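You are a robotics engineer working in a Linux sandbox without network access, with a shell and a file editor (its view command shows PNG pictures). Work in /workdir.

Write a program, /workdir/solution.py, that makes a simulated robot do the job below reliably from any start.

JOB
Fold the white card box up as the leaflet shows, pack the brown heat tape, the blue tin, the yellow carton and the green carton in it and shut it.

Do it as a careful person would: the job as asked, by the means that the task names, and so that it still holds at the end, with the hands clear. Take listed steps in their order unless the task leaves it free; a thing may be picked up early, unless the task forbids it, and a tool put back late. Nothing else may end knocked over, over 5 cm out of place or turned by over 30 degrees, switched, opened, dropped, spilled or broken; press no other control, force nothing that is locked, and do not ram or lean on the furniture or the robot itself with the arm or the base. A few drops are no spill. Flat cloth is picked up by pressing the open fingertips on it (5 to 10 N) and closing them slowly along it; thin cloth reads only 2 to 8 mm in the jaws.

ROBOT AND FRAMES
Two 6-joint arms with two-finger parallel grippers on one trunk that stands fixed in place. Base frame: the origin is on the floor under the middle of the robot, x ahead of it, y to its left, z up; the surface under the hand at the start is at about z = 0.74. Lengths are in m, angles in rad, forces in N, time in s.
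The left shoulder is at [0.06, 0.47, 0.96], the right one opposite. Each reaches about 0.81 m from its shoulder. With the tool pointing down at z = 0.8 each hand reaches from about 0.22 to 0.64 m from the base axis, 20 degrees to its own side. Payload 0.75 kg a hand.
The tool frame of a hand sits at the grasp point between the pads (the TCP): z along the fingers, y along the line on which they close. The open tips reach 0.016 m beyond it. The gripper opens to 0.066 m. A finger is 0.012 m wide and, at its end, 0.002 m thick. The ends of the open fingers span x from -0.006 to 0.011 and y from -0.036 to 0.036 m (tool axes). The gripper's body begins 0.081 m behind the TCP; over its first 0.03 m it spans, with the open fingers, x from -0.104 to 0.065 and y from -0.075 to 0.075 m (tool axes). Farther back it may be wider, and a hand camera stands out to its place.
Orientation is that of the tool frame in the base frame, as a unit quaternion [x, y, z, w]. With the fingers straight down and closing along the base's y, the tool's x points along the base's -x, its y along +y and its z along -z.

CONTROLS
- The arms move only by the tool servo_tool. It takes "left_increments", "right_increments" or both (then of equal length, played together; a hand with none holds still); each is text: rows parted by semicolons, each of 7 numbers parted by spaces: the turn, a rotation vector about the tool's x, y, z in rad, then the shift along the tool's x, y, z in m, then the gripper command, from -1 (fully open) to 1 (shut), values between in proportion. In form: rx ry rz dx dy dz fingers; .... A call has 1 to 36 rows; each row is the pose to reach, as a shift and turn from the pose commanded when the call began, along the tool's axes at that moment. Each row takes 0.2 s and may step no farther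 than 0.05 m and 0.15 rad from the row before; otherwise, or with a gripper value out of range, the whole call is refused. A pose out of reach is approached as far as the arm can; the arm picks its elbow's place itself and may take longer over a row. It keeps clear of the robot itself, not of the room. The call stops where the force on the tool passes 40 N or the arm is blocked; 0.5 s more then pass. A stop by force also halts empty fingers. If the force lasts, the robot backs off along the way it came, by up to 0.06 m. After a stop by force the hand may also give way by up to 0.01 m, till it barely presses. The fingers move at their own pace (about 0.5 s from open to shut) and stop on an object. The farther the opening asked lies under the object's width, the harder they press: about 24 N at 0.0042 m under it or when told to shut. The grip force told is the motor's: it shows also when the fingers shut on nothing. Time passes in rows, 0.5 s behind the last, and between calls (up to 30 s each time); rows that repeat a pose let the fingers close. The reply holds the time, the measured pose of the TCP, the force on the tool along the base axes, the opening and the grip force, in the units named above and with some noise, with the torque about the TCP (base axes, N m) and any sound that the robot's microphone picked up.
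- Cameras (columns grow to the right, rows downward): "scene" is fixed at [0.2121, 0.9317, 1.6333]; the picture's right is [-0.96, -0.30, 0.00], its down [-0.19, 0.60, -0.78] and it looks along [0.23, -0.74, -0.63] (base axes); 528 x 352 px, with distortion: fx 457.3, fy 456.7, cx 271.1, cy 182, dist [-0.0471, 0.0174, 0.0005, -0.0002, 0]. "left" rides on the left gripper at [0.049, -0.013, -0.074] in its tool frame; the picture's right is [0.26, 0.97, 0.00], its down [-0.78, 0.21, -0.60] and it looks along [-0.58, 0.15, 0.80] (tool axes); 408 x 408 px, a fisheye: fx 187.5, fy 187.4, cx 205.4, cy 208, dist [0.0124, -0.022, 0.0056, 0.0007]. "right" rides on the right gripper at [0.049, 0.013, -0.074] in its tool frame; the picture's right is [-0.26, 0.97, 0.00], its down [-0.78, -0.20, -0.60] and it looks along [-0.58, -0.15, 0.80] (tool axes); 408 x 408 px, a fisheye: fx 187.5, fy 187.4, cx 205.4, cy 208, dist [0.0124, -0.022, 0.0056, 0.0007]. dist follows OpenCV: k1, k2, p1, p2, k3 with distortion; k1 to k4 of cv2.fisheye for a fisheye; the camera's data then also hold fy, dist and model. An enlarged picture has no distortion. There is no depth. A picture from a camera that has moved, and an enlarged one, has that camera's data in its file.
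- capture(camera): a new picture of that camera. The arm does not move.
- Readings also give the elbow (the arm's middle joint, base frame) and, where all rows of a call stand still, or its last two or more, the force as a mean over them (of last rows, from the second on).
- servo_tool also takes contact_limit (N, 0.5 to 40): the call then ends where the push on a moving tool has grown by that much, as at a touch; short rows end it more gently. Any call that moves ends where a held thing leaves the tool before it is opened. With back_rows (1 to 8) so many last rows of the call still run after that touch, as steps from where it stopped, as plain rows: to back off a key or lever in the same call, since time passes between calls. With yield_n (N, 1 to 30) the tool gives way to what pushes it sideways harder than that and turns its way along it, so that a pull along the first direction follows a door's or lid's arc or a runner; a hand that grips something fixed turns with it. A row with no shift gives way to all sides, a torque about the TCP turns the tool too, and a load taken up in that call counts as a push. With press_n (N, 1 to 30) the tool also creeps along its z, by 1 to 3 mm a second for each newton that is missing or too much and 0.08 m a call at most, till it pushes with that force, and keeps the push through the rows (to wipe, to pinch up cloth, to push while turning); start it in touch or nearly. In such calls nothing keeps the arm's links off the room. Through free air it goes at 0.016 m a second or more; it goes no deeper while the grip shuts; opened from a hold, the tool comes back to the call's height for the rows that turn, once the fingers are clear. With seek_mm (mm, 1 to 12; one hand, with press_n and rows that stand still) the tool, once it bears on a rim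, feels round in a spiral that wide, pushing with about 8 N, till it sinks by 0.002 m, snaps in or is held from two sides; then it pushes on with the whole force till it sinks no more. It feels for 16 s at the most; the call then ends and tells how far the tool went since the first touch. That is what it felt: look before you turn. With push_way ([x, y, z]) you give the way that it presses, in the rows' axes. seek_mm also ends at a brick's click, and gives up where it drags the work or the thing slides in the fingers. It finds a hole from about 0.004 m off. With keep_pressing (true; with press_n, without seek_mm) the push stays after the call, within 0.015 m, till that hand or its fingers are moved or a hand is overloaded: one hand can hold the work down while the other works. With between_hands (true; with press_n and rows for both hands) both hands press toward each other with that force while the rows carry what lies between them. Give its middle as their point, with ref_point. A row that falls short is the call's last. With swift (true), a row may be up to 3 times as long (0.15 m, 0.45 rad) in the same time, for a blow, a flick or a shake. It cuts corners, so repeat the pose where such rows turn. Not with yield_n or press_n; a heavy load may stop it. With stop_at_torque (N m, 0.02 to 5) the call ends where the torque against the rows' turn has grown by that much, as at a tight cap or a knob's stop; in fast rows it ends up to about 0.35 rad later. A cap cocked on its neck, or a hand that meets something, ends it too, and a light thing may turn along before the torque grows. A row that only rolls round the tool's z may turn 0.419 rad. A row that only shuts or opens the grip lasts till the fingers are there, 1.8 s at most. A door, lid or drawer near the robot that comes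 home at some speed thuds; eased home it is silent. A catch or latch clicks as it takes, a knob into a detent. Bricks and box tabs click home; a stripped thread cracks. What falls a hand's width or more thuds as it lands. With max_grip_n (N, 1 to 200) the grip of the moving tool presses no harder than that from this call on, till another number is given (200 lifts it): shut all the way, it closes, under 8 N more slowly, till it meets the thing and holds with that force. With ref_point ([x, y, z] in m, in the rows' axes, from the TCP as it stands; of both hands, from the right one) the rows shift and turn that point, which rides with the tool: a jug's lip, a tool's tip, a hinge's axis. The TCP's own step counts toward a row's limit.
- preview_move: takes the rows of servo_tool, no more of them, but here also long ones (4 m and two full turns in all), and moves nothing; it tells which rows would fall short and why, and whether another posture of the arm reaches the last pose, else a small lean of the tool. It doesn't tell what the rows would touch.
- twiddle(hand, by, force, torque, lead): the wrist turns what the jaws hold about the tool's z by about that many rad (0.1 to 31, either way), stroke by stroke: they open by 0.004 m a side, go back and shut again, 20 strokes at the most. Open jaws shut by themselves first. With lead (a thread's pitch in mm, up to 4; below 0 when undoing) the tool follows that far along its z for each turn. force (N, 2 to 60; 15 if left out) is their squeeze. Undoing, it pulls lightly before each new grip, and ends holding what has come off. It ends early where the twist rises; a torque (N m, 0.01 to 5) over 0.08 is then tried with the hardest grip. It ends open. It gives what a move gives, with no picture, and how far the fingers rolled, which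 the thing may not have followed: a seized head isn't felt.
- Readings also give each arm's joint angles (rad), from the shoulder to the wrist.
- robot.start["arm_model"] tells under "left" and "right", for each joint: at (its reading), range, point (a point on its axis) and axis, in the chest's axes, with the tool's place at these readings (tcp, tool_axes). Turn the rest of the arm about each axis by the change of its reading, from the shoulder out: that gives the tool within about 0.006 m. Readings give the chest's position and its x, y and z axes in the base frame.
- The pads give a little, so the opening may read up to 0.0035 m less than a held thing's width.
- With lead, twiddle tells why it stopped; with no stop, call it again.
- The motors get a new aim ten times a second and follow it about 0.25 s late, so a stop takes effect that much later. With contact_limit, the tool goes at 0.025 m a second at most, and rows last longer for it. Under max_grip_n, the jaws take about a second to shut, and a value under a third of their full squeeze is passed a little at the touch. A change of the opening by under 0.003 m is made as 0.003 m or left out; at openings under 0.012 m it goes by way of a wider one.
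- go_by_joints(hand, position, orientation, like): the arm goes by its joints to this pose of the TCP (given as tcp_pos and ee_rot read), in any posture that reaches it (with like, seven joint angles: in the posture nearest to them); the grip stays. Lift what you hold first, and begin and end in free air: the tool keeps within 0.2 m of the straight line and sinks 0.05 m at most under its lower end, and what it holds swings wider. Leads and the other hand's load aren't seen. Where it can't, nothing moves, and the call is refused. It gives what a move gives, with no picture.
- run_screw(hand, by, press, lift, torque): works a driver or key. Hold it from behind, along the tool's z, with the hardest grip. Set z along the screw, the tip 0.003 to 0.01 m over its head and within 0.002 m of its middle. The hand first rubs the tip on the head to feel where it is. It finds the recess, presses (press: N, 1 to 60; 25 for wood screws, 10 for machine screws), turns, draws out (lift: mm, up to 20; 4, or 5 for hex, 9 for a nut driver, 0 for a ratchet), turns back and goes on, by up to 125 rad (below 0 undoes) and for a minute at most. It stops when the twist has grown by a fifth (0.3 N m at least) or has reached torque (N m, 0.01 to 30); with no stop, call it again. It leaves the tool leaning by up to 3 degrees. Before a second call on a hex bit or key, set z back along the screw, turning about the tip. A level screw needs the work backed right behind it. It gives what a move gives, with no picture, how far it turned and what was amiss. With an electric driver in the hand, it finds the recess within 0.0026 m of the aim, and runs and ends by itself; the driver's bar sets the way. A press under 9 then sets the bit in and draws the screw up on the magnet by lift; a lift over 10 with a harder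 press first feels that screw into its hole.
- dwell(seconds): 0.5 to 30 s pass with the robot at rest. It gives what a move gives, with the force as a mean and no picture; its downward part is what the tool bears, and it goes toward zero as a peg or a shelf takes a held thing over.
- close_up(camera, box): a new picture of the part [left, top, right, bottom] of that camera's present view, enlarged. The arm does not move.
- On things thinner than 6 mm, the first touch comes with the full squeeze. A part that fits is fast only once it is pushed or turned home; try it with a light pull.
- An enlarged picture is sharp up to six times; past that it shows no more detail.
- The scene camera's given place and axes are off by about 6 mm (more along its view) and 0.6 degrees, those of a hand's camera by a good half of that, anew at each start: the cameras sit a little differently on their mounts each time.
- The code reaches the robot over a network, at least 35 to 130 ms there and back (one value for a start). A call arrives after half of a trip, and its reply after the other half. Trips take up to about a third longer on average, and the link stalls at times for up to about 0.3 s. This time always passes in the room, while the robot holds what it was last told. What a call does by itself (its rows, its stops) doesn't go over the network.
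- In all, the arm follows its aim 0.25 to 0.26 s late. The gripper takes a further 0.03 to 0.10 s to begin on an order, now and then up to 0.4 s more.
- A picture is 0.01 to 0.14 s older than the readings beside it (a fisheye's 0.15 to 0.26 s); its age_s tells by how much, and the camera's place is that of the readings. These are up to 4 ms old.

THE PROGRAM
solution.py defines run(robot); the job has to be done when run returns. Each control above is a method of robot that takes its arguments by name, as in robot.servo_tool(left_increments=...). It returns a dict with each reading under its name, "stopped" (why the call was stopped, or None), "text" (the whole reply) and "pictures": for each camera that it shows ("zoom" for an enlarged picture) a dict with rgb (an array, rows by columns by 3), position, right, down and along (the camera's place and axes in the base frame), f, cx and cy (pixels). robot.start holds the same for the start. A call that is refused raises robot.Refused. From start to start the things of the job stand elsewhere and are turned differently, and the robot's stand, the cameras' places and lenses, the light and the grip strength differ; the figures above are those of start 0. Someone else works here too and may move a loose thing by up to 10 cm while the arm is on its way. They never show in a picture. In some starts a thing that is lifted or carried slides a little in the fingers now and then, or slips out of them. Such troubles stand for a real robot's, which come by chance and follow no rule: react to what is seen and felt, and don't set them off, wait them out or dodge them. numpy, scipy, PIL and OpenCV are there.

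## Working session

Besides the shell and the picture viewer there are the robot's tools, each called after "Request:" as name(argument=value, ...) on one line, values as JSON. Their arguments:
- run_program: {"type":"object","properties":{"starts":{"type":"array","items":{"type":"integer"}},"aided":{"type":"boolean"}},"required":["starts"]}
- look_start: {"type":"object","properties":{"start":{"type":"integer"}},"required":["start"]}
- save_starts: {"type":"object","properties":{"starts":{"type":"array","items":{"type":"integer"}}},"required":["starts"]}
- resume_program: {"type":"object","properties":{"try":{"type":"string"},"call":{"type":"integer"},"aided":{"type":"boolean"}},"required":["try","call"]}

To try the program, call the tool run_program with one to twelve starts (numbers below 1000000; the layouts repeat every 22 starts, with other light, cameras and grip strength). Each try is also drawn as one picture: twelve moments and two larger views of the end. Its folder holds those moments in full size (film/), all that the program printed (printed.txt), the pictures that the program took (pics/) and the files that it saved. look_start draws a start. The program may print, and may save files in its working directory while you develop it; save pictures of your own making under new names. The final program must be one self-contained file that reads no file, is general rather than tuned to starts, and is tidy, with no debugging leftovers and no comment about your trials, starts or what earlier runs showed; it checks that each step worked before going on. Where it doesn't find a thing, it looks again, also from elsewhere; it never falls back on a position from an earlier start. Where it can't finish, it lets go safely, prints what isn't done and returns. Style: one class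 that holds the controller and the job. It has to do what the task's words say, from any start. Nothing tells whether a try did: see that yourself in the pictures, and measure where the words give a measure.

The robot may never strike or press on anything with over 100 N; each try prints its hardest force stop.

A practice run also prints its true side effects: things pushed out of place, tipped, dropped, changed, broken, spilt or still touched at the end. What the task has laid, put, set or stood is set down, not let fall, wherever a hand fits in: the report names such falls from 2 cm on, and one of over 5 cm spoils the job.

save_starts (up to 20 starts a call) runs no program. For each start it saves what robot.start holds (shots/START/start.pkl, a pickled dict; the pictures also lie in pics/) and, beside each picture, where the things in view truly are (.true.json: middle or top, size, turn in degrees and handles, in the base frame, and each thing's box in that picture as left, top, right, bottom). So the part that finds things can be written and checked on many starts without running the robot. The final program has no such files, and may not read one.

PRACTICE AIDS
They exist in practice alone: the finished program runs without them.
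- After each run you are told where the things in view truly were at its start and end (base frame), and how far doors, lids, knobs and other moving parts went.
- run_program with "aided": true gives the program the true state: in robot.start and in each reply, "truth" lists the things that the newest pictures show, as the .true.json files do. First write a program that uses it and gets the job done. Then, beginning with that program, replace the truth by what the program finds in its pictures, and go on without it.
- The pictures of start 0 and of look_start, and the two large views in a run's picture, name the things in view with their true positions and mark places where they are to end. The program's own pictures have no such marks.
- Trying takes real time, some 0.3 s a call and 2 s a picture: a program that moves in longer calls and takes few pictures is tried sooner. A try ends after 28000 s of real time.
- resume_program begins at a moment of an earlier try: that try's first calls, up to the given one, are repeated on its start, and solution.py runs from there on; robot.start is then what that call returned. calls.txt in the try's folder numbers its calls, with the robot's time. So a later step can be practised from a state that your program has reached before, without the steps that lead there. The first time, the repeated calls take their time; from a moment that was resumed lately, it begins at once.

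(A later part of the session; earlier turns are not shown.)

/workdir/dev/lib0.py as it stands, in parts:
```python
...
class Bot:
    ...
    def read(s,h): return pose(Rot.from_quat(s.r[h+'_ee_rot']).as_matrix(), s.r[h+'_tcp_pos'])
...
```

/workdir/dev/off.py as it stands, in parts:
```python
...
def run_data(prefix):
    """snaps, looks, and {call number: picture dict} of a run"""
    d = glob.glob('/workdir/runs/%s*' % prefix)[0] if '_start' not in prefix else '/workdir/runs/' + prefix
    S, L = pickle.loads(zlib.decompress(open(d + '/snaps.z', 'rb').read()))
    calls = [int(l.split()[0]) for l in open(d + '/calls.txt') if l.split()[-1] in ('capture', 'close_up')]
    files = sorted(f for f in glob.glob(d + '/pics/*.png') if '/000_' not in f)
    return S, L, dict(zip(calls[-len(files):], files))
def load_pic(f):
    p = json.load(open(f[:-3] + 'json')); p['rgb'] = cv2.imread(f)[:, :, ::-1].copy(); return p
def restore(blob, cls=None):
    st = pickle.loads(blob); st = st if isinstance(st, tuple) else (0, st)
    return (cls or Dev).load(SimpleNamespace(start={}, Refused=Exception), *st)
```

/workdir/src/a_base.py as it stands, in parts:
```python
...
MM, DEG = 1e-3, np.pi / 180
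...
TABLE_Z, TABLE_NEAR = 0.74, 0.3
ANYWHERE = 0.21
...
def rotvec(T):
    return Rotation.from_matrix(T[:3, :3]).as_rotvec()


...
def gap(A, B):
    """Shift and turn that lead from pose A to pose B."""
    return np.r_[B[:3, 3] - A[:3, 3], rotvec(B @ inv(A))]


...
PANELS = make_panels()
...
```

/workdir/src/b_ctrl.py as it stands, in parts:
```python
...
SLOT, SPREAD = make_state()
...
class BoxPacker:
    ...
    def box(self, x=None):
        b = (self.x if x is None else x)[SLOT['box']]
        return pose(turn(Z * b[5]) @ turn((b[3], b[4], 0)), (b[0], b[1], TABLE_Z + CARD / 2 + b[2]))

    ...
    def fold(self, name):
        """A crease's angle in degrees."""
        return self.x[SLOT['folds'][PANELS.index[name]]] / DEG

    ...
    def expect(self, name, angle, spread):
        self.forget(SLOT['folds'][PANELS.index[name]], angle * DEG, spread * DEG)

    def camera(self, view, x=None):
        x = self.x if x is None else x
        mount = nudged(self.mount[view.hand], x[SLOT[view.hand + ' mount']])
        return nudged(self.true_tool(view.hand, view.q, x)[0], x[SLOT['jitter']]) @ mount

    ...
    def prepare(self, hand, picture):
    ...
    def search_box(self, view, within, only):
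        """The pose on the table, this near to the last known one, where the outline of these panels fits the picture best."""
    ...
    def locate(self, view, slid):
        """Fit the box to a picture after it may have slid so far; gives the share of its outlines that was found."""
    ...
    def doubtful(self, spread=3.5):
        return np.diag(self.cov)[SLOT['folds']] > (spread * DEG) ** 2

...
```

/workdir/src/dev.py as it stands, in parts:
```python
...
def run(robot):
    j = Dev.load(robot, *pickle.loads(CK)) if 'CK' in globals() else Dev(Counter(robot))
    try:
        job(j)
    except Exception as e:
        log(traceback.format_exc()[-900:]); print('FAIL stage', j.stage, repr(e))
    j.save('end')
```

```bash
cd /workdir && sed -n 470,922p src/c_job.py
```

```text
            further = [self.astride(upright, 28, None, 5 * MM)] + [pinch(a, 28, 2) for a in np.linspace(upright, over, 4)]
        self.arrive('left', shift(25 * MM * Z) @ first[0], first[1])
        self.move(speed=0.08, left=first)
        self.move(speed=0.05, hold=3, braced=True, left=path)
        self.move(speed=0.05, hold=1, braced=True, left=further)
        self.peek('left', 'down')
        shapes = np.maximum(start, [(89, 84, 38), (90, 90, 48), (90, 92, 60)])
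        self.move(speed=0.04, hold=2, left=[pinch(*stop) for stop in zip(shapes, (22, 8, -5), (2, 3, 5))])
        self.note('low', 'left'); self.peek('left', 'low')
        self.lock_front()
        for name, angle, spread in zip(FRONT, (70, 65, 75), (14, 12, 20)):
            self.expect(name, angle, spread)
        for side in '+-':
            self.expect('front ear' + side, 89, 3)
        self.look('left')

    def lock_front(self):
        """Work the wall between the jaws till its tabs click into their slots, then let it go.

        The tabs land on the floor short of the slots. Squeezing the wall at its very foot, and leaning the jaws
        outward, gets them across; leaning the jaws inward then pushes them in."""
        def leaned(lean, width, squeeze=0.0, push=0.0):
            R = crease.frame[:3, :3] @ turn(Y * lean * DEG) @ crease.upright
            return pose(R, outer - R @ (TIP + crease.outer * width / 2 * Y)), width - squeeze, -push * Z

        crease, shut, pushes = self.crease('front', towards=-X), 9 * MM, [0, 8, 16]
        outer = apply(crease.frame, (CARD / 2, 0, 7 * MM))
        self.move(speed=0.03, hold=2, left=leaned(-5, 25 * MM))
        outer[2] -= np.clip(self.miss('left')[2], -3 * MM, 6 * MM)
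        self.move(speed=0.03, hold=1, left=leaned(-5, 25 * MM))
        self.note('deep', 'left'); self.peek('left', 'deep')
        for attempt in range(8):
            width = self.opening['left']
            if width < shut + 1.2 * MM:
                self.move(speed=0.02, hold=5, left=[leaned(-5, shut, shut), leaned(-6, shut, shut, pushes.pop(0))])
                self.note('back', 'left'); self.peek('left', 'back')
                if self.heard.count('click') >= 2 or not pushes:
                    break
            else:
                self.move(speed=0.03, hold=1, left=leaned(-5, width, -MM))
                widths = np.linspace(width, shut, 7)[1:]
                self.move(speed=0.02, hold=4, left=[leaned(lean, w, 6 * MM) for lean, w in zip((-5, -5, -4, -2, 1, 3), widths)])
                self.note('pried', 'left'); self.peek('left', 'pried')
        width = self.opening['left']
        held = leaned(0, width)[0]
        self.move(speed=0.03, hold=2, left=[(held, width + 3 * MM), (shift(18 * MM * Z) @ held, width + 6 * MM),
                                            (shift(32 * MM * Z) @ held, JAW_MAX)])
        self.move(speed=0.08, hold=2, left=shift(74 * MM * Z) @ held)

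    def seat_front(self, attempt):
        """Press the rolled wall down till its tabs click home."""
        self.stand_by('right')
        on = self.at((0, 0.066, 0.0405), self.leaning('left', 0))
        self.arrive('left', shift(8 * MM * Z) @ on, JAW_MAX)
        self.move(speed=0.015, hold=4, left=[on] + [(on, None, -force * Z) for force in np.linspace(0, 20 + 4 * attempt, 5)])
        self.note('seat', 'left'); self.peek('left', 'seat')
        self.let_go('left')
        for name in FRONT:
            self.expect(name, 89.5, 0.7)
        if attempt > 1 or self.heard.count('click') >= 2:
            self.locked = (*FRONT, 'front ear+', 'front ear-', 'side+', 'side-')

    def fold_front(self):
        self.heard = ''
        self.until('raising the front wall', lambda: self.fold('front') > 25, self.raise_front, FRONT)
        self.until('rolling the front wall over', lambda: self.fold('front') > 82 and self.front_shape().sum() > 255, self.roll_front, FRONT)
        self.until('locking the front wall', lambda: self.locked, self.seat_front)
        for hand in HANDS:
            self.stand_by(hand)

    # ------------------------------------------------------------ the back wall and the lid

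    def raise_back(self, attempt):
        """Swing the lid and the back wall up by the near wing."""
        top, rest = 76, 45

        def pinch(back, opening=0.0, up=0.0):
            R = self.box()[:3, :3] @ self.leaning('right', np.interp(back, (0, top), (10, -18)))
            tip = apply(self.frames_with(back=back)['wing-'], (-0.0963, -0.16, 0)) + R[:, 2] * 6 * MM + up * Z
            return pose(R, tip - R @ TIP), opening

        start = self.fold('back')
        self.arrive('right', *pinch(start, 0.03, 0.04))
        self.hold_down('left', 0.03, 0.02, lean=26, opening=0.04, force=14)
        self.move(speed=0.05, right=pinch(start, 0.03))
        self.move(speed=0.01, grip=8, hold=4, right=pinch(start, 0, MM))
        self.move(speed=0.05, grip=8, hold=25, right=[pinch(a) for a in np.linspace(start, top, 11)])
        self.note('lifted', 'right'); self.peek('right', 'lifted')
        self.move(speed=0.06, grip=8, right=[pinch(a) for a in np.linspace(top, rest, 5)])
        free = pinch(rest)[0]
        self.move(speed=0.06, hold=2, right=[(free, 0.025), shift(self.box()[:3, :3] @ (0, 0.025, 0.03)) @ free])
        self.expect('back', 33, 7)
        self.expect('lid', 0, 3)
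        self.expect('wing-', 91, 4)
        self.look('right', MM)

    def bring_lid(self):
        """Push the back wall upright and the lid most of the way over, while the left hand keeps the box in place."""
        R = self.box()[:3, :3] @ self.leaning('right', 55)

        def under(back, lid):
            end = apply(self.frames_with(back=back, lid=lid)['lid'], (0, -0.244, -CARD / 2))
            return pose(R, end - R @ np.array([-8.2, 0, -4]) * MM), 0.04

        def behind(back, lid, along, force=0.0):
            frame = self.frames_with(back=back, lid=lid)['lid']
            return pose(R, apply(frame, (0, -0.1097 - along, -CARD / 2 - 4 * MM)) - R @ TIP), 0.04, force * frame[:3, 2]

        steady = self.leaning('left', 42)
        self.arrive('left', self.at((0, 0.068, 0.075), steady), 0.05, hold=2)
        self.expect('back', self.fold('back'), 4)
        self.look('left')
        on = self.at((0, 0.068, 0.043), steady)
        self.move(speed=0.03, hold=1, left=[on, (on, 0.05, self.box()[:3, :3] @ (0, -2, -12))])
        back, lid = self.fold('back'), self.fold('lid')
        if back + lid < 55:
            path = [under(back - 6, 0), under(back, 0), under(back + 6, 4), under(back + 13, 9),
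                    behind(back + 20, 14, 0.113), behind(back + 26, 14, 0.08), behind(66, 12, 0.05, 1)]
        else:
            path = [behind(back - 6, lid, 0.05), behind(back, lid, 0.05)]
        self.arrive('right', shift(self.box()[:3, :3] @ (0, -0.02, 0.005)) @ path[0][0], 0.04)
        self.move(speed=0.06, hold=2, right=path)
        shapes = np.maximum((back, min(lid, 72)), ((78, 16), (88, 32), (90, 45), (90, 58), (90, 72)))
        self.move(speed=0.05, hold=2, right=[behind(*shape, 0.048, 2) for shape in shapes])
        self.expect('back', 88, 2)
        self.expect('lid', 66, 6)
        for side in '+-':
            self.expect('back ear' + side, 90, 2)
        self.move(speed=0.03, hold=1, left=[(shift(MM * Y) @ on, 0.05), self.at((0, 0.095, 0.065), steady)])

    def roof(self, lid, flap, wider=0.0, up=0.0):
        """The left hand astride the lid's end: one fingertip on the lid, the other on the flap."""
        frames = self.frames_with(back=89, lid=lid, flap=flap)
        on_lid, on_flap = apply(frames['lid'], (0, -0.2266, -CARD / 2)), apply(frames['flap'], (0, -0.2616, -CARD / 2))
        x = -self.box()[:3, 0]
        z = np.cross(x, unit(on_flap - on_lid))
        R = axes(-np.sign(z[2]) * z, x)
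        return pose(R, (on_lid + on_flap) / 2 - up * R[:, 2] - R @ TIP), np.linalg.norm(on_flap - on_lid) + wider

    def tuck_flap(self):
        """With the right hand behind the back wall, the left bends the flap in past the front wall and presses the lid home."""
        forward_ = self.box()[:3, 1]

        def backstop(off, height, force=0.0):
            return self.at((0, -0.0765 - off, height), self.leaning('right', 48)), 0.05, force * forward_

        def bend(lid, flap, force, down=0.0):
            return *self.roof(lid, flap), -force * forward_ - down * Z

        flap = self.fold('flap')
        self.arrive('left', *self.roof(self.fold('lid'), flap, 0.02, 0.04), hold=2)
        self.look('left')
        lid = self.fold('lid') + 4
        self.move(speed=0.03, hold=2, left=[self.roof(lid - 4, flap, 0.014, 0.025), self.roof(lid, flap, 0.014)])
        away = shift(8 * MM * (Z - forward_)) @ self.planned('right')
        self.move(speed=0.05, hold=1, right=[away, backstop(0.012, 0.052), backstop(0.012, 0.03), backstop(0, 0.03)])
        self.peek('left', 'behind')
        self.move(speed=0.012, hold=3, left=[bend(70, flap, 0), bend(72, 108, 1.8)], right=[backstop(0, 0.03), backstop(0, 0.03, 1.8)])
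        self.peek('left', 'bent')
        self.move(speed=0.02, hold=3, left=[bend(79, 108, 1.8), bend(85, 108, 1.8, 2)])
        self.peek('left', 'low')
        level = axes(-Z, -X)
        self.move(speed=0.02, hold=3, left=[bend(85, 108, 0, 1), (self.at((0, 0.057, 0.05), turn(-X * 8 * DEG) @ level), 0.03, -2 * Z),
                                            self.at((0, 0.054, 0.046), level), (self.at((0, 0.054, 0.0395), level), 0.03, -10 * Z)])
        self.note('pressed', 'left'); self.peek('left', 'pressed')
        self.move(speed=0.05, right=(shift(0.02 * Z - 0.03 * forward_) @ self.planned('right'), 0.05))

    def shut_lid(self, attempt):
        if self.fold('back') + self.fold('lid') < 160:
            self.bring_lid()
            self.tuck_flap()
        else:
            on = self.at((0, 0.054, 0.0395), axes(-Z, -X))
            self.arrive('left', shift(35 * MM * Z) @ on, 0.03)
            self.move(speed=0.02, hold=3, left=[on, (on, None, -10 * Z)])
        self.let_go('left')
        for name, angle in (('back', 88), ('lid', 93), ('flap', 86), ('wing+', 92), ('wing-', 92)):
            self.expect(name, angle, 3)
        self.overlook('left')
        try:
            self.look('left', 6 * MM, least=0.62)
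        except Setback:
            for name, angle in (('back', 48), ('lid', 42), ('flap', 72)):
                self.expect(name, angle, 10)
            raise Setback('it has sprung open')

    # ------------------------------------------------------------ the things to pack

    def find_items(self):
        """Look over the table, from one place after another, till all the things to pack have been seen."""
        best = {item.name: 0.0 for item in self.items}
        for hand, ahead in (('left', 22), ('right', 22), ('left', 0), ('right', 0), ('left', -15), ('right', 35)):
            self.overlook(hand, ahead)
            view = self.picture(hand)
            for item in self.items:
                place, fill = self.see_item(view, item, np.array([0.48, 0.05, TABLE_Z]), 0.36)
                self.tell(item, place, fill)
                if fill > best[item.name]:
                    best[item.name] = fill
                    self.record(item, place)
            if min(best.values()) > 0.5:
                break
        missing = [name for name, fill in best.items() if fill < 0.33]
        if missing:
            raise Trouble(f'the {missing[0]} cannot be found')
        self.free_x = max(self.free_x, *(item.pose[0, 3] for item in self.items))

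    def record(self, item, place):
        """Note where a thing lies, with its foot on the box's floor or on the table, whichever is under it."""
        inside = covers(0, apply(inv(self.box()), place[None, :3, 3]))[0]
        item.pose = shift((TABLE_Z + inside * CARD - place[2, 3]) * Z) @ place
        item.in_box = inv(self.box()) @ item.pose if inside else None

    def grasp(self, place, heading, lean, height=4 * MM):
        """Tool pose at a thing in this place, leaning towards the heading, where the hand's camera is."""
        R = turn(Z * heading) @ turn(Y * lean * DEG) @ axes(-Z, X)
        return pose(R, place[:3, 3] + (height + 5 * MM * np.sin(lean * DEG)) * Z - R @ TIP)

    def room(self, hand, tool, opening, item):
        """How much room a hand has in this pose among the box, the other things and the stands behind them."""
        if not in_reach(self.arm[hand], tool):
            return -np.inf
        fingers, body = apply(tool, finger_points(opening)), apply(tool, HAND_BODY)
        frames, others = self.frames(), [other for other in self.items if other is not item]
        return min(distance_to_box(frames, fingers[fingers[:, 2] > TABLE_Z + 0.012]), distance_to_box(frames, body) - 6 * MM,
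                   body[:, 2].min() - TABLE_Z - 0.02, self.free_x + 0.04 - (body[:, 0] - 0.55 * (body[:, 2] - TABLE_Z)).max(),
                   *(distance_to_item(other, fingers) for other in others))

    def best_hold(self, item, start, goal, carried):
        """The hand, and its heading and lean at the start and at the goal, that leave most room; None if there is none."""
        def costs(hand, place, heading, opening):
            rooms = {lean: self.room(hand, self.grasp(place, heading, lean, height), opening, item) for lean in leans}
            return {lean: abs(lean - 12) / 2 + 6 * max(6 - room / MM, 0) for lean, room in rooms.items() if room > 0}

        options = []
        leans, height = (range(0, 31, 6), 4 * MM) if carried else (range(0, 46, 9), ITEM_HEIGHT)
        openings = item.width + np.array([14, 6]) * MM if carried else (item.span, item.span)
        for hand in HANDS:
            home = np.arctan2(*(self.arm[hand].point[1] - start[:3, 3])[1::-1])
            headings = home + np.arange(-3, 4) * 20 * DEG
            if carried and not item.round:
                headings = rotvec(start)[2] + np.array([0, np.pi])
            for heading in (h for h in headings if abs(wrap(h - home)) < 110 * DEG):
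                turned = rotvec(goal)[2] + SIDE[hand] * np.pi / 2 if carried else heading
                starts = costs(hand, start, heading, openings[0])
                ends = costs(hand, goal, turned, openings[1]) if starts else {}
                options += [SimpleNamespace(cost=starts[a] + ends[b] + abs(a - b) + 8 * abs(wrap(heading - turned)), hand=hand,
                                            heading=heading, turned=turned, lean=a, end=b, height=height, opening=openings[0])
                            for a in starts for b in ends if not carried or abs(a - b) < 7]
        return min(options, key=lambda option: option.cost, default=None)

    def see_again(self, hand, item, near):
        """Where a thing lies that should be near this pose. Glare can hide it, so the camera may try another side."""
        here, seen = self.planned(hand), []
        for roll in (0, 35, -35):
            if roll:
                self.travel(hand, [(self.lifted(hand, here @ pose(turn(Z * roll * DEG)), 15 * MM), JAW_MAX)], hold=3)
            seen.append(self.see_item(self.picture(hand), item, near[:3, 3], 0.04))
            self.tell(item, *seen[-1])
            if not 0.1 < seen[-1][1] < 0.5:
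                break
        place, fill = max(seen, key=lambda found: found[1])
        if fill < 0.35:
            raise Setback('it is not where it was')
        return place

    def approach(self, item, hold):
        """Bring a hand down to a thing, after a close look has shown that it still lies there."""
        hand = hold.hand
        self.note_plan(item, hold)
        self.stand_by(OTHER[hand])
        self.reach(hand, self.lifted(hand, self.grasp(item.pose, hold.heading, hold.lean), 45 * MM), JAW_MAX, hold=3)
        place = self.see_again(hand, item, item.pose)
        turned = 0 if item.round else wrap(2 * rotvec(place @ inv(item.pose))[2]) / 2
        if np.linalg.norm(gap(place, item.pose)[:3]) > 12 * MM or abs(turned) > 12 * DEG:
            raise Setback('it has been moved')
        self.record(item, place)
        hold.heading += turned
        self.move(speed=0.06, hold=1, **{hand: (self.grasp(place, hold.heading, hold.lean, 23 * MM), hold.opening)})
        self.settle(hand, within=1.5 * MM)
        self.move(speed=0.04, hold=1, **{hand: self.grasp(place, hold.heading, hold.lean, hold.height)})
        self.settle(hand, within=2 * MM, tries=1)
        self.note('at', hand)

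    def leave(self, hand, item, place):
        """Lift a hand off a thing, and see where that has come to lie."""
        start = self.planned(hand)
        self.move(speed=0.08, hold=3, **{hand: [start, self.lifted(hand, start, 45 * MM), (self.lifted(hand, start, 60 * MM), JAW_MAX)]})
        self.record(item, self.see_again(hand, item, place))

    def free_track(self, item, step):
        """Whether a thing can slide so far without meeting the box, the other things or what lies around."""
        x, y, _ = item.pose[:3, 3] + step
        if x > self.free_x or not min(-0.16, item.pose[1, 3]) <= y <= max(0.25, item.pose[1, 3]):
            return False
        track = np.concatenate([item_rim(item, shift(t * step) @ item.pose) for t in np.linspace(0.3, 1, 6)])
        return (all(distance_to_item(other, track) > 3 * MM for other in self.items if other is not item)
                and distance_to_box(self.frames(), track + CARD / 2 * Z) > 2 * MM)

    def shove(self, item, suits):
        """Slide a thing under the fingertips to the nearest free place that suits."""
        ways = [turn(Z * angle) @ X for angle in np.arange(0, 360, 15) * DEG]
        for step in (far * way for far in np.arange(0.015, 0.17, 0.01) for way in ways):
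            goal = shift(step) @ item.pose
            hold = self.free_track(item, step) and suits(goal) and self.best_hold(item, item.pose, goal, carried=False)
            if hold:
                break
        else:
            raise Trouble(f'there is no free place for the {item.name}')
        self.approach(item, hold)
        start, end = self.planned(hold.hand), self.grasp(goal, hold.heading, hold.end, hold.height)
        push = 2 * unit(step) - 5 * Z
        self.move(speed=0.05, hold=2, **{hold.hand: [(start, None, -5 * Z), (blend(start, end, 0.1), None, push), (end, None, push)]})
        self.note('shoved', hold.hand)
        self.leave(hold.hand, item, goal)

    def holds(self, hand, item):
        return -6 * MM < self.opening[hand] - item.width < 5 * MM

    def lower(self, hand, tool):
        self.move(speed=0.05, hold=1, **{hand: [shift(40 * MM * Z) @ tool, shift(22 * MM * Z) @ tool]})
        self.settle(hand, within=1.2 * MM)
        self.move(speed=0.03, hold=2, **{hand: [tool, (tool, 0, -2 * Z)]})
        self.note('down', hand)

    def release(self, hand, item, place):
        self.carrying = False
        self.move(speed=0.03, hold=3, **{hand: (self.planned(hand), item.width + 6 * MM)})
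        self.leave(hand, item, place)

    def carry(self, item, goal, hold):
        """Take a thing, carry it just over the height of the box's walls, and set it down at the goal.

        If the box is no longer there, or something is in the way, the thing is put back where it lay."""
        def check():
            if not self.holds(hand, item):
                raise Setback('it is not in the fingers')

        hand, box = hold.hand, self.box()
        self.approach(item, hold)
        origin, taken = item.pose, self.planned(hand)
        self.move(hold=6, grip=ITEM_GRIP, **{hand: (taken, 0)})
        self.note('gripped', hand, item.width)
        check()
        self.carrying = True
        start, over = (shift((TABLE_Z + CARRY - place[2, 3]) * Z) @ place for place in (origin, goal))
        path = [self.grasp(start, hold.heading, hold.lean), self.grasp(over, hold.turned, hold.end)]
        u, v, _ = apply(inv(box), origin[:3, 3])
        if u > 0.1 and v < -0.06:
            beside = shift(box[:3, :3] @ (0.125 - u, -0.05 - v, 0)) @ start
            path.insert(1, self.lifted(hand, self.grasp(beside, rotvec(goal)[2] + SIDE[hand] * 115 * DEG, max(hold.lean, hold.end)), 0))
        path = [shift(self.miss(hand)[2] * Z) @ stop for stop in path]
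        in_hand = apply(inv(self.tool(hand)), origin[:3, 3]) * (1, 0, 1)
        try:
            self.move(speed=0.1, hold=3, **{hand: path})
            check()
            self.look(hand, 1.5 * MM, least=0.45)
            if not self.lies_at(box, 10 * MM):
                raise Setback('the box has been moved')
            goal = self.box() @ inv(box) @ goal
            down = self.grasp(goal, hold.turned, hold.end)
            self.lower(hand, shift(goal[:3, 3] - apply(down, in_hand)) @ down)
        except Setback:
            if self.holds(hand, item):
                self.move(speed=0.08, **{hand: [(stop, 0) for stop in path[::-1]]})
                self.lower(hand, taken)
                self.release(hand, item, origin)
            raise
        item.moves += 1
        self.release(hand, item, goal)

    def bring(self, what, item, done, move):
        """Move a thing till it is where it is wanted, finding everything anew if it gets lost on the way."""
        def step(attempt):
            try:
                move(item)
            except Setback as setback:
                print(f'{what}: {setback}')
                self.withdraw()
                self.find_box()
                self.find_items()

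        self.until(what, lambda: done(item), step, tries=8)

    def clear_way(self, places):
        """Set aside the things that lie where the blank or the fingers will be at these working places."""
        poses = [blend(a, b, t) for a, b in zip([self.box()] + places, places) for t in np.linspace(0.2, 1, 5)]
        swept = np.concatenate([apply(box, RIMS.at) for box in poses] + [apply(box, FINGER_SPOTS) for box in places])
        for item in self.items:
            self.bring(f'setting the {item.name} aside', item, lambda item: distance_to_item(item, swept) > 3 * MM,
                       lambda item: self.shove(item, lambda place: distance_to_item(item, swept, place) > 10 * MM))

    def inside(self, item, place):
        u, v = np.abs(apply(inv(self.box()), item_corners(item, place))[:, :2] - (0, -5 * MM)).max(0)
        return u < 70 * MM and v < 63 * MM

    def slot(self, item):
        """The place in the box that is nearest to the one meant for a thing, and as free of the others as can be."""
        def cost(step):
            place = self.box() @ pose(turn(Z * np.pi / 2), (*(item.slot + step), CARD / 2))
            room = min(distance_to_item(other, item_rim(item, place)) for other in self.items if other is not item)
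            return np.linalg.norm(step) + 10 * max(4 * MM - room, 0) + (not self.inside(item, place))

        steps = np.arange(-0.036, 0.037, 0.003)
        return self.box() @ shift((*(item.slot + min(((u, v) for u in steps for v in steps), key=cost)), CARD / 2))

    def packed(self, item):
        """In its place in the box, or in the box where it cannot be put any better."""
        return self.inside(item, item.pose) and (item.moves > 2 or np.linalg.norm(gap(item.pose, self.slot(item))[:2]) < 7 * MM
                                                 or not self.best_hold(item, item.pose, self.slot(item), carried=True))

    def pack_item(self, item):
        def handy(place):
            nearby = [shift(5 * MM * way) @ place for way in (X, -X, Y, -Y)]
            return all(self.best_hold(item, start, goal, carried=True) for start in nearby)

        goal = self.slot(item)
        hold = self.best_hold(item, item.pose, goal, carried=True)
        if hold:
            self.carry(item, goal, hold)
        else:
            self.shove(item, handy)

    def pack(self):
        self.find_items()
        for item in self.items:
            self.bring(f'packing the {item.name}', item, self.packed, self.pack_item)
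        for hand in HANDS:
            self.stand_by(hand)

    # ------------------------------------------------------------ the job

    def prepare_table(self):
        self.get_bearings()
        self.places = [pose(turn(Z * yaw * DEG), (0.379, y, TABLE_Z + CARD / 2)) for y, yaw in ((0.063, -5), (0.105, 0), (0.06, -5))]
        self.find_items()
        self.clear_way(self.places)
        self.slide_box(self.places[0])

    def make_lid(self):
        self.slide_box(self.places[1])
        self.crease_lid()
        self.slide_box(self.places[2])
        self.until('raising the back wall', lambda: self.fold('back') > 22, self.raise_back, ['back', 'lid'])

    def shut(self):
        self.until('shutting the lid', lambda: self.fold('back') > 80 and self.fold('back') + self.fold('lid') > 174,
                   self.shut_lid, ['back', 'lid', 'flap'])

    def steps(self):
        return [('making room', self.prepare_table), ('folding the sides', self.fold_sides), ('folding the ears', self.fold_ears),
                ('folding the front wall', self.fold_front), ('folding the back wall and the lid', self.make_lid),
                ('packing', self.pack), ('shutting the box', self.shut)]
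```

```bash
cd /workdir && cat src/dev.py; cat dev/t32.py; cat dev/off.py; cat mk.sh; cat exp/all.py; cat exp/e42.py
```

```text
# ================================================================ development only
import pickle, os, sys, traceback
np.set_printoptions(precision=1, suppress=True, linewidth=200, floatmode='fixed')
TRUE_NAMES = {'front wall': 'front', 'wall top': 'top', 'inner wall': 'inner', 'back wall': 'back', 'lid': 'lid', 'lid flap': 'flap',
              'left side': 'side+', 'right side': 'side-', 'left front ear': 'front ear+', 'right front ear': 'front ear-',
              'left back ear': 'back ear+', 'right back ear': 'back ear-', 'left lid wing': 'wing+', 'right lid wing': 'wing-'}
SNAPS, LOOKS, LOG = {}, [], []
HELP, PEEK = False, True


def log(*a):
    LOG.append(' '.join(map(str, a)))


class Counter:
    def __init__(self, robot, n=0):
        self._r, self.n, self.last = robot, n, robot.start
        self.start, self.Refused = robot.start, robot.Refused

    def __getattr__(self, k):
        def f(**kw):
            self.n += 1
            self.last = getattr(self._r, k)(**kw)
            return self.last
        return f


class Dev(BoxPacker):
    verbose, stage = False, 0

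    def truth(self):
        out = {}
        for t in self.robot.last.get('truth') or []:
            n = t['name'].replace('white card box ', '')
            if n in TRUE_NAMES: out[TRUE_NAMES[n]] = t['now']
            elif t['name'] == 'white card box': out['box'] = t
            else: out[t['name']] = t
        return out

    def note_drift(self, hand, off):
        if (off > (4 * MM, .7 * DEG)).any(): log('   #%d drift %s %.1f mm %.2f deg' % (self.robot.n, hand[0], off[0] / MM, off[1] / DEG))

    def picture(self, hand):
        self.view = BoxPacker.picture(self, hand)
        return self.view

    def look(self, hand, slid=3 * MM, far=45 * MM, least=0.5):
        before = pickle.dumps(self.state()); failed = None; who = sys._getframe(1).f_code.co_name
        try: BoxPacker.look(self, hand, slid, far, least)
        except Setback as e: failed = e
        t, view, b = self.truth(), self.view, self.x[SLOT['box']]
        share = self.share
        LOOKS.append(dict(n=self.robot.n, who=who, hand=hand, slid=slid, far=far, least=least, state=before, truth=t))
        s = '#%d %s %s %.0f %.0f %.1f fit %.2f/%.0f' % (self.robot.n, who, hand[0], b[0] * 1000, b[1] * 1000, b[5] / DEG, share, view.rims.weight.sum())
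        if 'box' in t:
            c = t['box']['centre']; yaw = wrap((t['box']['yaw'] - 180) * DEG)
            s += ' (T%+.0f %+.0f %+.0f%s)' % ((c[0] - b[0]) * 1000, (c[1] - b[1]) * 1000, (yaw - b[5]) / DEG, ' tilt %s' % t['box']['tilt'] if t['box']['tilt'] else '')
        bad = False
        for n in PANELS.names[1:]:
            a = t.get(n, self.fold(n)); said = self.__dict__.setdefault('said', {})
            off = n in t and abs(self.fold(n) - a) > 2.5
            if abs(a - said.get(n, 0)) > 1.4 or off:
                s += ' | %s %s%.0f' % (n, '%.0f/T' % self.fold(n) if off else '' if n in t else '~', a); said[n] = a
            if HELP and n in t and abs(self.fold(n) - a) > 4: self.expect(n, a, 1.5); bad = True
        log(s + (' FAILED' if failed else '')); self.snap()
        if failed or bad: self.overlay(view, who)
        if failed and HELP and 'box' in t and np.linalg.norm(b[:2] - c[:2]) < .015 and slid < .03:
            for n in PANELS.names[1:]:
                if n in t: self.expect(n, t[n], 1)
            self.fit_box(view); failed = None
        if failed: raise failed
        return view

    def overlay(self, view, tag):
        im = cv2.resize(view.rgb[:, :, ::-1], None, fx=2, fy=2, interpolation=cv2.INTER_CUBIC)
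        if hasattr(view, 'hit'):
            for p, hit in zip(view.rims.pixels, view.hit):
                cv2.circle(im, tuple(int(round((c + .5) * 2 - .5)) for c in p), 1, (0, 200, 0) if hit else (0, 0, 255), -1)
        cv2.imwrite('o%03d_%s.jpg' % (self.robot.n, tag), im)

    def peek(self, hand, tag):
        if not PEEK: return
        n0 = len(self.heard); self.listen(self.robot.capture(camera=hand)); tag += self.heard[n0:]; t = self.truth(); said = self.__dict__.setdefault('said', {}); s = ''
        for n in PANELS.names[1:]:
            if n in t and abs(t[n] - said.get(n, 0)) > 1.4: s += ' | %s %.0f' % (n, t[n]); said[n] = t[n]
        if 'box' in t:
            d = (t['box']['centre'][:2] - self.box()[:2, 3]) * 1000
            s += ' (T%+.0f %+.0f%s)' % (*d, ' tilt %s' % t['box']['tilt'] if t['box']['tilt'] else '')
        log('  #%d %s%s' % (self.robot.n, tag, s)); self.snap()

    def tell(self, item, place, fill):
        t = self.truth().get(item.name); s = ''
        if t: s = ' (T%+.0f %+.0f %+.0f%s tilt %s)' % (*(t['centre'] - place[:3, 3] - .008 * Z) * 1000, '' if item.round else ' %+.0f' % (wrap(2 * (t['yaw'] * DEG - rotvec(place)[2])) / 2 / DEG), t['tilt'])
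        log('  #%d %s %s %.0f %.0f fill %.2f%s box %s' % (self.robot.n, sys._getframe(1 + (sys._getframe(1).f_code.co_name == 'see_again')).f_code.co_name, item.name.split()[0], *place[:2, 3] * 1000, fill, s, apply(inv(self.box()), place[:3, 3])[:2] * 1000))

    def note_plan(self, item, p):
        log('  plan', item.name, p.hand, 'heading %.0f>%.0f lean %d>%d cost %.0f' % (p.heading / DEG, p.turned / DEG, p.lean, p.end, p.cost))

    def after_call(self, aims):
        self.snap()
        if self.verbose:
            B = self.box()
            log('  #%d' % self.robot.n, *['%s tip %s miss %s w %.1f/%.0fN F %s' % (h[0], apply(inv(B) @ self.tool(h), TIP) * 1000, B[:3, :3].T @ self.miss(h) * 1000, self.opening[h] * 1000, self.reply[h + '_grip_force'], B[:3, :3].T @ self.reply[h + '_force']) for h in aims])
        for line in self.reply['text'].split('\n'):
            if any(w in line for w in ('sound', 'click', 'thud', 'heard', 'short')): log('  #%d' % self.robot.n, line[:200])
        if self.reply['stopped']: log('  #%d STOP' % self.robot.n, [f.name for f in traceback.extract_stack()][-5:-2], self.reply['stopped'][:100])

    def state(self):
        d = {k: v for k, v in self.__dict__.items() if k not in ('robot', 'view', 'reply', 'items')}
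        d['reply'] = {k: v for k, v in self.reply.items() if k not in ('pictures', 'truth', 'arm_model')}
        d['items'] = [i.pose for i in self.items]; d['more'] = [(i.in_box, i.moves) for i in self.items]
        return d

    def snap(self):
        SNAPS[self.robot.n] = pickle.dumps((self.robot.n, self.state()))

    def save(self, tag):
        self.snap(); log('CHECKPOINT', tag, 'call', self.robot.n, 't', self.reply['time_s'])
        import zlib
        open('snaps.z', 'wb').write(zlib.compress(pickle.dumps((SNAPS, LOOKS)), 1)); open('log.txt', 'w').write('\n'.join(LOG) + '\n')

    @classmethod
    def load(cls, robot, n, d):
        self = cls.__new__(cls); self.interrupted = set(); self.locked = (*FRONT, 'front ear+', 'front ear-', 'side+', 'side-') if d.get('seated') else (); self.__dict__.update(d); self.robot = Counter(robot, n); self.items = make_items()
        for i, p in zip(self.items, d['items']): i.pose = p
        for i, m in zip(self.items, d.get('more', [])): i.in_box, i.moves = m
        if d.get('seated'):
            for n in FRONT: self.expect(n, 89.5, .7)
            self.seated = False
        return self

    def note(self, tag, hand, expect=None):
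        B = self.box()[:3, :3].T
        log('   #%d %s %s w %.1f%s/%.0fN miss %s F %s' % (self.robot.n, tag, hand[0], self.opening[hand] * 1000, '' if expect is None else '(%.1f)' % (expect * 1000), self.reply[hand + '_grip_force'], B @ self.miss(hand) * 1000, np.round(B @ self.reply[hand + '_force']).astype(int)))

    def go(self, last=7):
        for k, (what, step) in enumerate(self.steps()):
            if self.stage <= k < last:
                step(); self.stage = k + 1; self.save(what)
        if last == 7: self.withdraw()


def run(robot):
    j = Dev.load(robot, *pickle.loads(CK)) if 'CK' in globals() else Dev(Counter(robot))
    try:
        job(j)
    except Exception as e:
        log(traceback.format_exc()[-900:]); print('FAIL stage', j.stage, repr(e))
    j.save('end')
"""first looks + displaced priors. t32.py RUN first | RUN far who.."""
exec(open('/workdir/dev/off.py').read())
import time
def replay(run, mode, only):
    S,L,P=run_data(run); out=[]; rng=np.random.default_rng(int(run.split('start')[1])); n=bad=0; tt=0
    for l in (L[:1] if mode=='first' else L):
        T=l['truth']
        if l['n'] not in P or 'box' not in T or only and l['who'] not in only: continue
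        j=restore(l['state']); d=j.doubtful()
        for m,dd in zip(PANELS.names,d):
            if not dd and m in T and abs(j.fold(m)-T[m])>5: j.expect(m,T[m],1.5)
        if mode=='first': j.x[SLOT['box'][[0,1,5]]]=.38,.06,-.1; args=(ANYWHERE,0)
        else:
            ref=restore(S[l['n']]).box()[:2,3]; r=.1 if mode=='far' else .03; a=rng.uniform(0,7)
            j.x[SLOT['box'][[0,1,5]]]+=r*np.cos(a),r*np.sin(a),rng.uniform(-1,1)*r*2.5; args=(6*MM,ANYWHERE) if mode=='far' else (3*MM,)
        def pic(hand): j.view=j.prepare(hand, load_pic(P[l['n']])); return j.view
        j.picture=pic; t=time.time(); f=''
        try: BoxPacker.look(j,l['hand'],*args)
        except Setback: f=' FAILED'
        e=(T['box']['centre'][:2]-(j.box()[:2,3]))*1000 if mode=='first' else (ref-j.box()[:2,3])*1000
        n+=1; tt=max(tt,time.time()-t)
        if f or np.abs(e).max()>(25 if mode=='first' else 3): out.append('%s #%d %s fit %.2f box %+.0f %+.0f%s'%(run[4:],l['n'],l['who'],j.share,*e,f))
    return out,n,tt
if __name__=='__main__':
    from multiprocessing import Pool
    cv2.setNumThreads(1)
    runs=[os.path.basename(d) for p in sys.argv[1].split(',') for d in sorted(glob.glob('/workdir/runs/%s*'%p))]
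    with Pool(2) as p:
        R=p.starmap(replay,[(r,sys.argv[2],sys.argv[3:]) for r in runs],1)
    print('\n'.join(x for o in R for x in o[0])); print('looks',sum(o[1] for o in R),'slowest',max(o[2] for o in R))
"""offline(start, box) -> a Dev whose moves are only checked for reach and clearance. usage: exec(open('dev/off.py').read())"""
import glob, pickle
exec(''.join(open(f).read() for f in sorted(glob.glob('/workdir/src/[a-c]_*.py'))) + open('/workdir/src/dev.py').read())
from scipy.spatial import ConvexHull, cKDTree
def _box(x, y, z, step=5):
    g = np.array(np.meshgrid(*[np.linspace(a, b, int((b - a) / step) + 2) for a, b in (x, y, z)])).reshape(3, -1).T
    lo, hi = g.min(0), g.max(0)
    return g[((g == lo) | (g == hi)).any(1)] * MM
BODY = {'rail': _box((-22, 22), (-75, 75), (-110, -81)), 'dummy': _box((-106, -55), (-22, 22), (-135, -84)), 'cam': _box((30, 65), (-25, 25), (-100, -66)), 'palm': _box((-40, 40), (-40, 40), (-230, -110))}
def hand_points(opening):
    out = dict(BODY)
    for s in (1, -1):
        r = finger_corners(s, opening).reshape(4, 4, 3); pts = []
        for a, b in zip(r, r[1:]):
            for t in np.linspace(0, 1, 14):
                c = a + t * (b - a)
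                for i, k in ((0, 1), (1, 3), (3, 2), (2, 0)): pts += [c[i] + w * (c[k] - c[i]) for w in (0, .25, .5, .75)]
        out['f%+d' % s] = np.array(pts)
    return out
class Off(Dev):
    quiet = False; talk = True; working = (); current = None
    def play(self, routes, hold=0, firm=False, **options):
        import inspect
        worst = {}
        def see(k, d, what):
            if k not in worst or d < worst[k][0]: worst[k] = (d, what)
        self.last_hand = list(routes)[0]; n = max(len(r) for r in routes.values()); self.rows += n + hold; self.robot.n += 1
        for k in range(n):
            was = {h: apply(self.tool(h), TIP) for h in routes}
            for h, rows in routes.items():
                self.plan[h], self.asked[h], self.push[h] = rows[min(k, len(rows) - 1)]
                self.q[h], self.opening[h] = self.plan[h], max(self.asked[h], 0)
                T, _, pts = forward(self.arm[h], self.q[h])
                self.elbow = min(self.elbow, self.q[h][2]); see('wristbend', abs(self.q[h][4]) / DEG * MM, h[0]); see('elbow', self.q[h][2] / DEG * MM, h[0])
            if self.quiet: continue
            P = {h: {n_: apply(self.tool(h), p) for n_, p in hand_points(self.opening[h]).items()} for h in HANDS}
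            names = {h: np.concatenate([[n_] * len(p) for n_, p in P[h].items()]) for h in HANDS}
            A = {h: np.concatenate(list(P[h].values())) for h in HANDS}
            for h in HANDS:
                p = apply(inv(self.tool(h)), A[OTHER[h]])
                for n_, b in BODY.items():
                    e = np.maximum(b.min(0) - p, p - b.max(0)); d = np.where(e.max(1) < 0, e.max(1), np.linalg.norm(np.maximum(e, 0), axis=1))
                    see('hands', d.min(), h[0] + n_ + '/' + names[OTHER[h]][d.argmin()])
            d, i = cKDTree(np.r_[P['left']['f+1'], P['left']['f-1']]).query(np.r_[P['right']['f+1'], P['right']['f-1']], distance_upper_bound=.04)
            if d.min() < 1: see('hands', d.min(), 'fingers')
            for h in routes:
                for n_ in BODY:
                    see('table', P[h][n_][:, 2].min() - TABLE_Z, h[0] + n_)
                    low = P[h][n_][P[h][n_][:, 2] < .842]
                    if len(low): see('stand', low[:, 0].min() - .172, h[0] + n_)
                    for i_, F in enumerate(self.frames()):
                        p = apply(inv(F), P[h][n_]); o = PANELS.outward[i_]
                        e = np.maximum((p[:, :2] @ o.T - (PANELS.outline[i_] * o).sum(1)).max(1), 0)
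                        see('box', np.hypot(e, p[:, 2]).min(), h[0] + n_ + '/' + PANELS.names[i_])
                d = apply(self.tool(h), TIP) - was[h]; down = d[2] < -.8 * np.linalg.norm(d) and not self.push[h].any()
                for i_, F in enumerate(self.frames()):
                    if not down or abs(F[2, 2]) > .98 and F[2, 3] < TABLE_Z + .01 or (PANELS.names[i_] in self.working and not down): continue
                    p = apply(inv(F), np.r_[P[h]['f+1'], P[h]['f-1']]); o = PANELS.outward[i_]
                    e = np.maximum((p[:, :2] @ o.T - (PANELS.outline[i_] * o).sum(1)).max(1), 0)
                    see('F:' + PANELS.names[i_], np.hypot(e, p[:, 2]).min() - CARD / 2, h[0])
                if self.items[0].pose is not None:
                    fing = np.r_[P[h]['f+1'], P[h]['f-1']]
                    for it in self.items:
                        if it is not self.current: see('I', distance_to_item(it, A[h]), h[0] + it.name[:2])
                    if self.current is not None:
                        see('FB', distance_to_box(self.frames(), fing[fing[:, 2] > TABLE_Z + .012]), h[0])
                    if self.carrying:
                        if self.inhand is None: self.inhand = inv(self.inhand_tool) @ self.current.pose
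                        r = item_rim(self.current, self.tool(h) @ self.inhand)
                        if r[:, 2].min() > TABLE_Z + .012: see('CB', distance_to_box(self.frames(), np.r_[r, r + .008 * Z]), self.current.name[:2])
                    else: self.inhand, self.inhand_tool = None, self.tool(h)
        lim = {'hands': 30, 'table': 30, 'stand': 20, 'box': 15, 'wristbend': 15, 'elbow': 35}
        bad = ['%s %.0f %s' % (k, d * 1000, w) for k, (d, w) in worst.items() if d * 1000 < lim.get(k, 6)]
        for k, (d, w) in worst.items():
            if k not in self.worst or d < self.worst[k][0]: self.worst[k] = (d, w, inspect.stack()[2].function)
        if bad and self.talk: print('  ', [f.function for f in inspect.stack()[1:4]][::-1], inspect.stack()[2].lineno, '; '.join(bad))
    def take(self, r):
        if r is not None: Dev.take(self, r)
    def note(self, *a, **k): pass
    def settle(self, *a, **k): pass
    def note_drift(self, *a): pass
    def look(self, hand, slid=0, least=0):
        self.robot.n += 1; self.pics += 1
        d = np.diag(self.cov).copy(); d[SLOT['folds']] = 1e-6; self.cov = np.diag(d)
    def picture(self, hand): self.robot.n += 1; self.pics += 1
    def learn_white(self, view): pass
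    def fit_fingers(self, *a): pass
    def tell(self, *a): pass
    def check_hold(self, *a): pass
    def note_plan(self, item, p):
        self.current = item
        self.plans.append('%s%s %s %.0f l%d>%d c%.0f' % ('SHOVE ' * (p.height > .01), item.name[:2], p.hand[0], p.heading / DEG, p.lean, p.end, p.cost))
    def see_item(self, view, item, centre, span):
        return (item.pose if span > .1 else shift(centre)), 1
    def see_again(self, hand, item, near):
        self.robot.n += 1; self.pics += 1
        return near @ pose(turn(Z * np.pi / 2)) if sys._getframe(2).f_code.co_name == 'carry' and near is not item.pose else near
    def roll_front(self, k):
        Dev.roll_front(self, k); self.heard = 'click click'
        for n, a in zip(FRONT, LOCKED): self.expect(n, a, 1)
    def recover(self, c): raise Trouble('setback')
    def find_box(self): raise Trouble('setback')
    def peek(self, *a, **k): pass
    def save(self, tag):
        if self.talk: print('--', tag, 'calls', self.robot.n, 'rows', self.rows, 'pics', self.pics)
def offline(start=7, box=(.39, .06, -5)):
    j = Off(Counter(SimpleNamespace(start=pickle.load(open('/workdir/shots/%d/start.pkl' % start, 'rb')), Refused=Exception, dwell=lambda **k: None, close_up=lambda **k: {'pictures': {'zoom': pickle.load(open('/workdir/shots/0/start.pkl', 'rb'))['pictures']['left']}})))
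    j.x[SLOT['box'][[0, 1, 5]]] = box[0], box[1], box[2] * DEG
    j.rows, j.elbow, j.worst, j.pics, j.plans = 0, 9, {}, 0, []
    for h, s in (('left', 1), ('right', -1)):
        j.q[h] = j.joints_for(h, pose(axes(-Z, s * Y), (0.3, s * 0.4, 0.98))); j.start_from_rest(h)
    return j
def scan(fn, boxes, folds={}, quiet=False):
    for b in boxes:
        j = offline(7, b); j.talk = False; j.quiet = quiet
        for n, a in folds.items(): j.expect(n, a, 1)
        try: fn(j); end = 'ok'
        except Trouble as e:
            import traceback; end = 'FAIL ' + '>'.join(f.name for f in traceback.extract_tb(e.__traceback__)[1:])
        lim = {'hands': 30, 'table': 30, 'stand': 20, 'box': 15, 'wristbend': 25, 'elbow': 45}
        print(b, end, '; '.join('%s %.0f %s@%s' % (k, d * 1000, w, f) for k, (d, w, f) in j.worst.items() if d * 1000 < lim.get(k, 6)))

import json
def layout(s):
    T = {t['name']: t for c in ('scene', 'left', 'right') for t in json.load(open('/workdir/shots/%d/pics/000_%s.true.json' % (s, c)))['things']}
    t = T['white card box']; j = offline(s, (*t['centre'][:2], wrap((t['yaw'] - 180) * DEG) / DEG))
    for it in j.items: it.pose = pose(turn(Z * T[it.name]['yaw'] * DEG), (*T[it.name]['centre'][:2], TABLE_Z))
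    return j

import zlib
def run_data(prefix):
    """snaps, looks, and {call number: picture dict} of a run"""
    d = glob.glob('/workdir/runs/%s*' % prefix)[0] if '_start' not in prefix else '/workdir/runs/' + prefix
    S, L = pickle.loads(zlib.decompress(open(d + '/snaps.z', 'rb').read()))
    calls = [int(l.split()[0]) for l in open(d + '/calls.txt') if l.split()[-1] in ('capture', 'close_up')]
    files = sorted(f for f in glob.glob(d + '/pics/*.png') if '/000_' not in f)
    return S, L, dict(zip(calls[-len(files):], files))
def load_pic(f):
    p = json.load(open(f[:-3] + 'json')); p['rgb'] = cv2.imread(f)[:, :, ::-1].copy(); return p
def restore(blob, cls=None):
    st = pickle.loads(blob); st = st if isinstance(st, tuple) else (0, st)
    return (cls or Dev).load(SimpleNamespace(start={}, Refused=Exception), *st)
#!/bin/bash
# mk.sh exp.py [run_folder_prefix call]: builds a development solution.py
cd /workdir
cat src/[a-c]_*.py src/dev.py > solution.py
if [ -n "$2" ]; then python3 -c "
import sys,zlib,base64,pickle,glob
d=pickle.loads(zlib.decompress(open(glob.glob('runs/$2*/snaps.z')[0],'rb').read()))[0][int('$3')]
print('import zlib,base64\nCK=zlib.decompress(base64.b64decode(%r))'%base64.b64encode(zlib.compress(d)))" >> solution.py; fi
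cat $1 >> solution.py
python3 -m py_compile solution.py


def job(j):
    j.go()


def job(j):
    j.free_x = .6
    j.go()
```

```bash
cd /workdir && cat > dev/t33.py <<'EOF'
"""stage-wise errors of the wide search. t33.py RUN who.."""
exec(open('/workdir/dev/off.py').read())
import time
def replay(run, only):
    S,L,P=run_data(run); out=[]; rng=np.random.default_rng(int(run.split('start')[1]))
    for l in L:
        T=l['truth']
        if l['n'] not in P or 'box' not in T or only and l['who'] not in only: continue
        j=restore(l['state']); d=j.doubtful()
        for m,dd in zip(PANELS.names,d):
            if not dd and m in T and abs(j.fold(m)-T[m])>5: j.expect(m,T[m],1.5)
        ref=restore(S[l['n']]).box(); r=.1; a=rng.uniform(0,7)
        if np.linalg.norm(ref[:2,3]-T['box']['centre'][:2])>.015: continue
        j.x[SLOT['box'][[0,1,5]]]=ref[0,3]+r*np.cos(a),ref[1,3]+r*np.sin(a),rotvec(ref)[2]+rng.uniform(-1,1)*r*2.5
        view=j.prepare(l['hand'], load_pic(P[l['n']]))
        known = PANELS.moved_by @ j.doubtful(10) == 0
        t=time.time(); g=j.search_box(view, ANYWHERE, known); e=gap(g,ref); t=time.time()-t
        sh=j.locate(view, ANYWHERE); e2=gap(j.box(),ref)
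        out.append('%s #%d %s h%.0f guess %+.0f %+.0f %+.0f | fit %.2f %+.0f %+.0f %+.0f  %.1fs'%(run[4:],l['n'],l['who'],(j.camera(view)[2,3]-TABLE_Z)*1000,e[0]*1000,e[1]*1000,e[5]/DEG,sh,e2[0]*1000,e2[1]*1000,e2[5]/DEG,t))
    return out
if __name__=='__main__':
    from multiprocessing import Pool
    cv2.setNumThreads(1)
    runs=[os.path.basename(d) for p in sys.argv[1].split(',') for d in sorted(glob.glob('/workdir/runs/%s*'%p))]
    with Pool(2) as p:
        R=p.starmap(replay,[(r,sys.argv[2:]) for r in runs],1)
    print('\n'.join(x for o in R for x in o))
EOF
time python3 dev/t33.py 074 find_box shut_lid get_bearings
```

```text
start23 #26 get_bearings h297 guess +3 +6 -0 | fit 0.97 +1 +2 +0  4.0s
start23 #345 find_box h299 guess +2 +3 -1 | fit 0.82 +0 -0 -0  1.8s
start23 #502 shut_lid h298 guess +2 +12 -0 | fit 0.71 +0 -1 -0  1.6s
start24 #26 get_bearings h293 guess -2 -4 -1 | fit 0.89 -3 -1 -0  3.9s
start24 #455 find_box h295 guess -1 -10 -2 | fit 0.79 -0 -0 -0  2.3s
start25 #26 get_bearings h299 guess -2 -3 -2 | fit 0.98 -4 -3 -1  3.7s
start26 #26 get_bearings h288 guess -4 +0 -0 | fit 0.97 -5 -2 -1  2.7s
start26 #355 find_box h289 guess +68 -139 +2 | fit 0.09 +89 -164 +11  2.7s
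start26 #428 find_box h274 guess -2 +184 -5 | fit 0.51 -4 +168 -4  2.4s
start26 #550 find_box h290 guess +33 -20 -1 | fit 0.37 +34 +5 +0  0.9s
start26 #554 find_box h292 guess -13 -31 +1 | fit 0.45 +0 -16 +0  0.9s
start26 #558 find_box h273 guess -142 -236 -3 | fit 0.11 -188 -310 -33  1.4s
start26 #562 find_box h306 guess +8 +47 -19 | fit 0.44 -0 +8 -0  0.5s
start28 #26 get_bearings h298 guess -2 -9 -1 | fit 0.98 -3 -7 -1  3.8s
start30 #26 get_bearings h296 guess -4 -6 +0 | fit 0.97 -3 -5 -0  3.1s
start30 #660 shut_lid h298 guess +2 -2 -1 | fit 0.52 -1 -2 +0  0.8s
start31 #26 get_bearings h290 guess -7 -10 -2 | fit 0.96 -7 -9 -1  3.6s
start31 #420 find_box h292 guess +0 -11 -1 | fit 0.83 -0 -1 +0  1.8s
start40 #26 get_bearings h298 guess -9 -7 -2 | fit 0.92 -9 -7 -1  2.8s
start40 #549 shut_lid h300 guess +4 -7 +1 | fit 0.58 -0 -1 +0  1.0s
real	1m0.240s
user	1m50.057s
sys	0m1.446s
```

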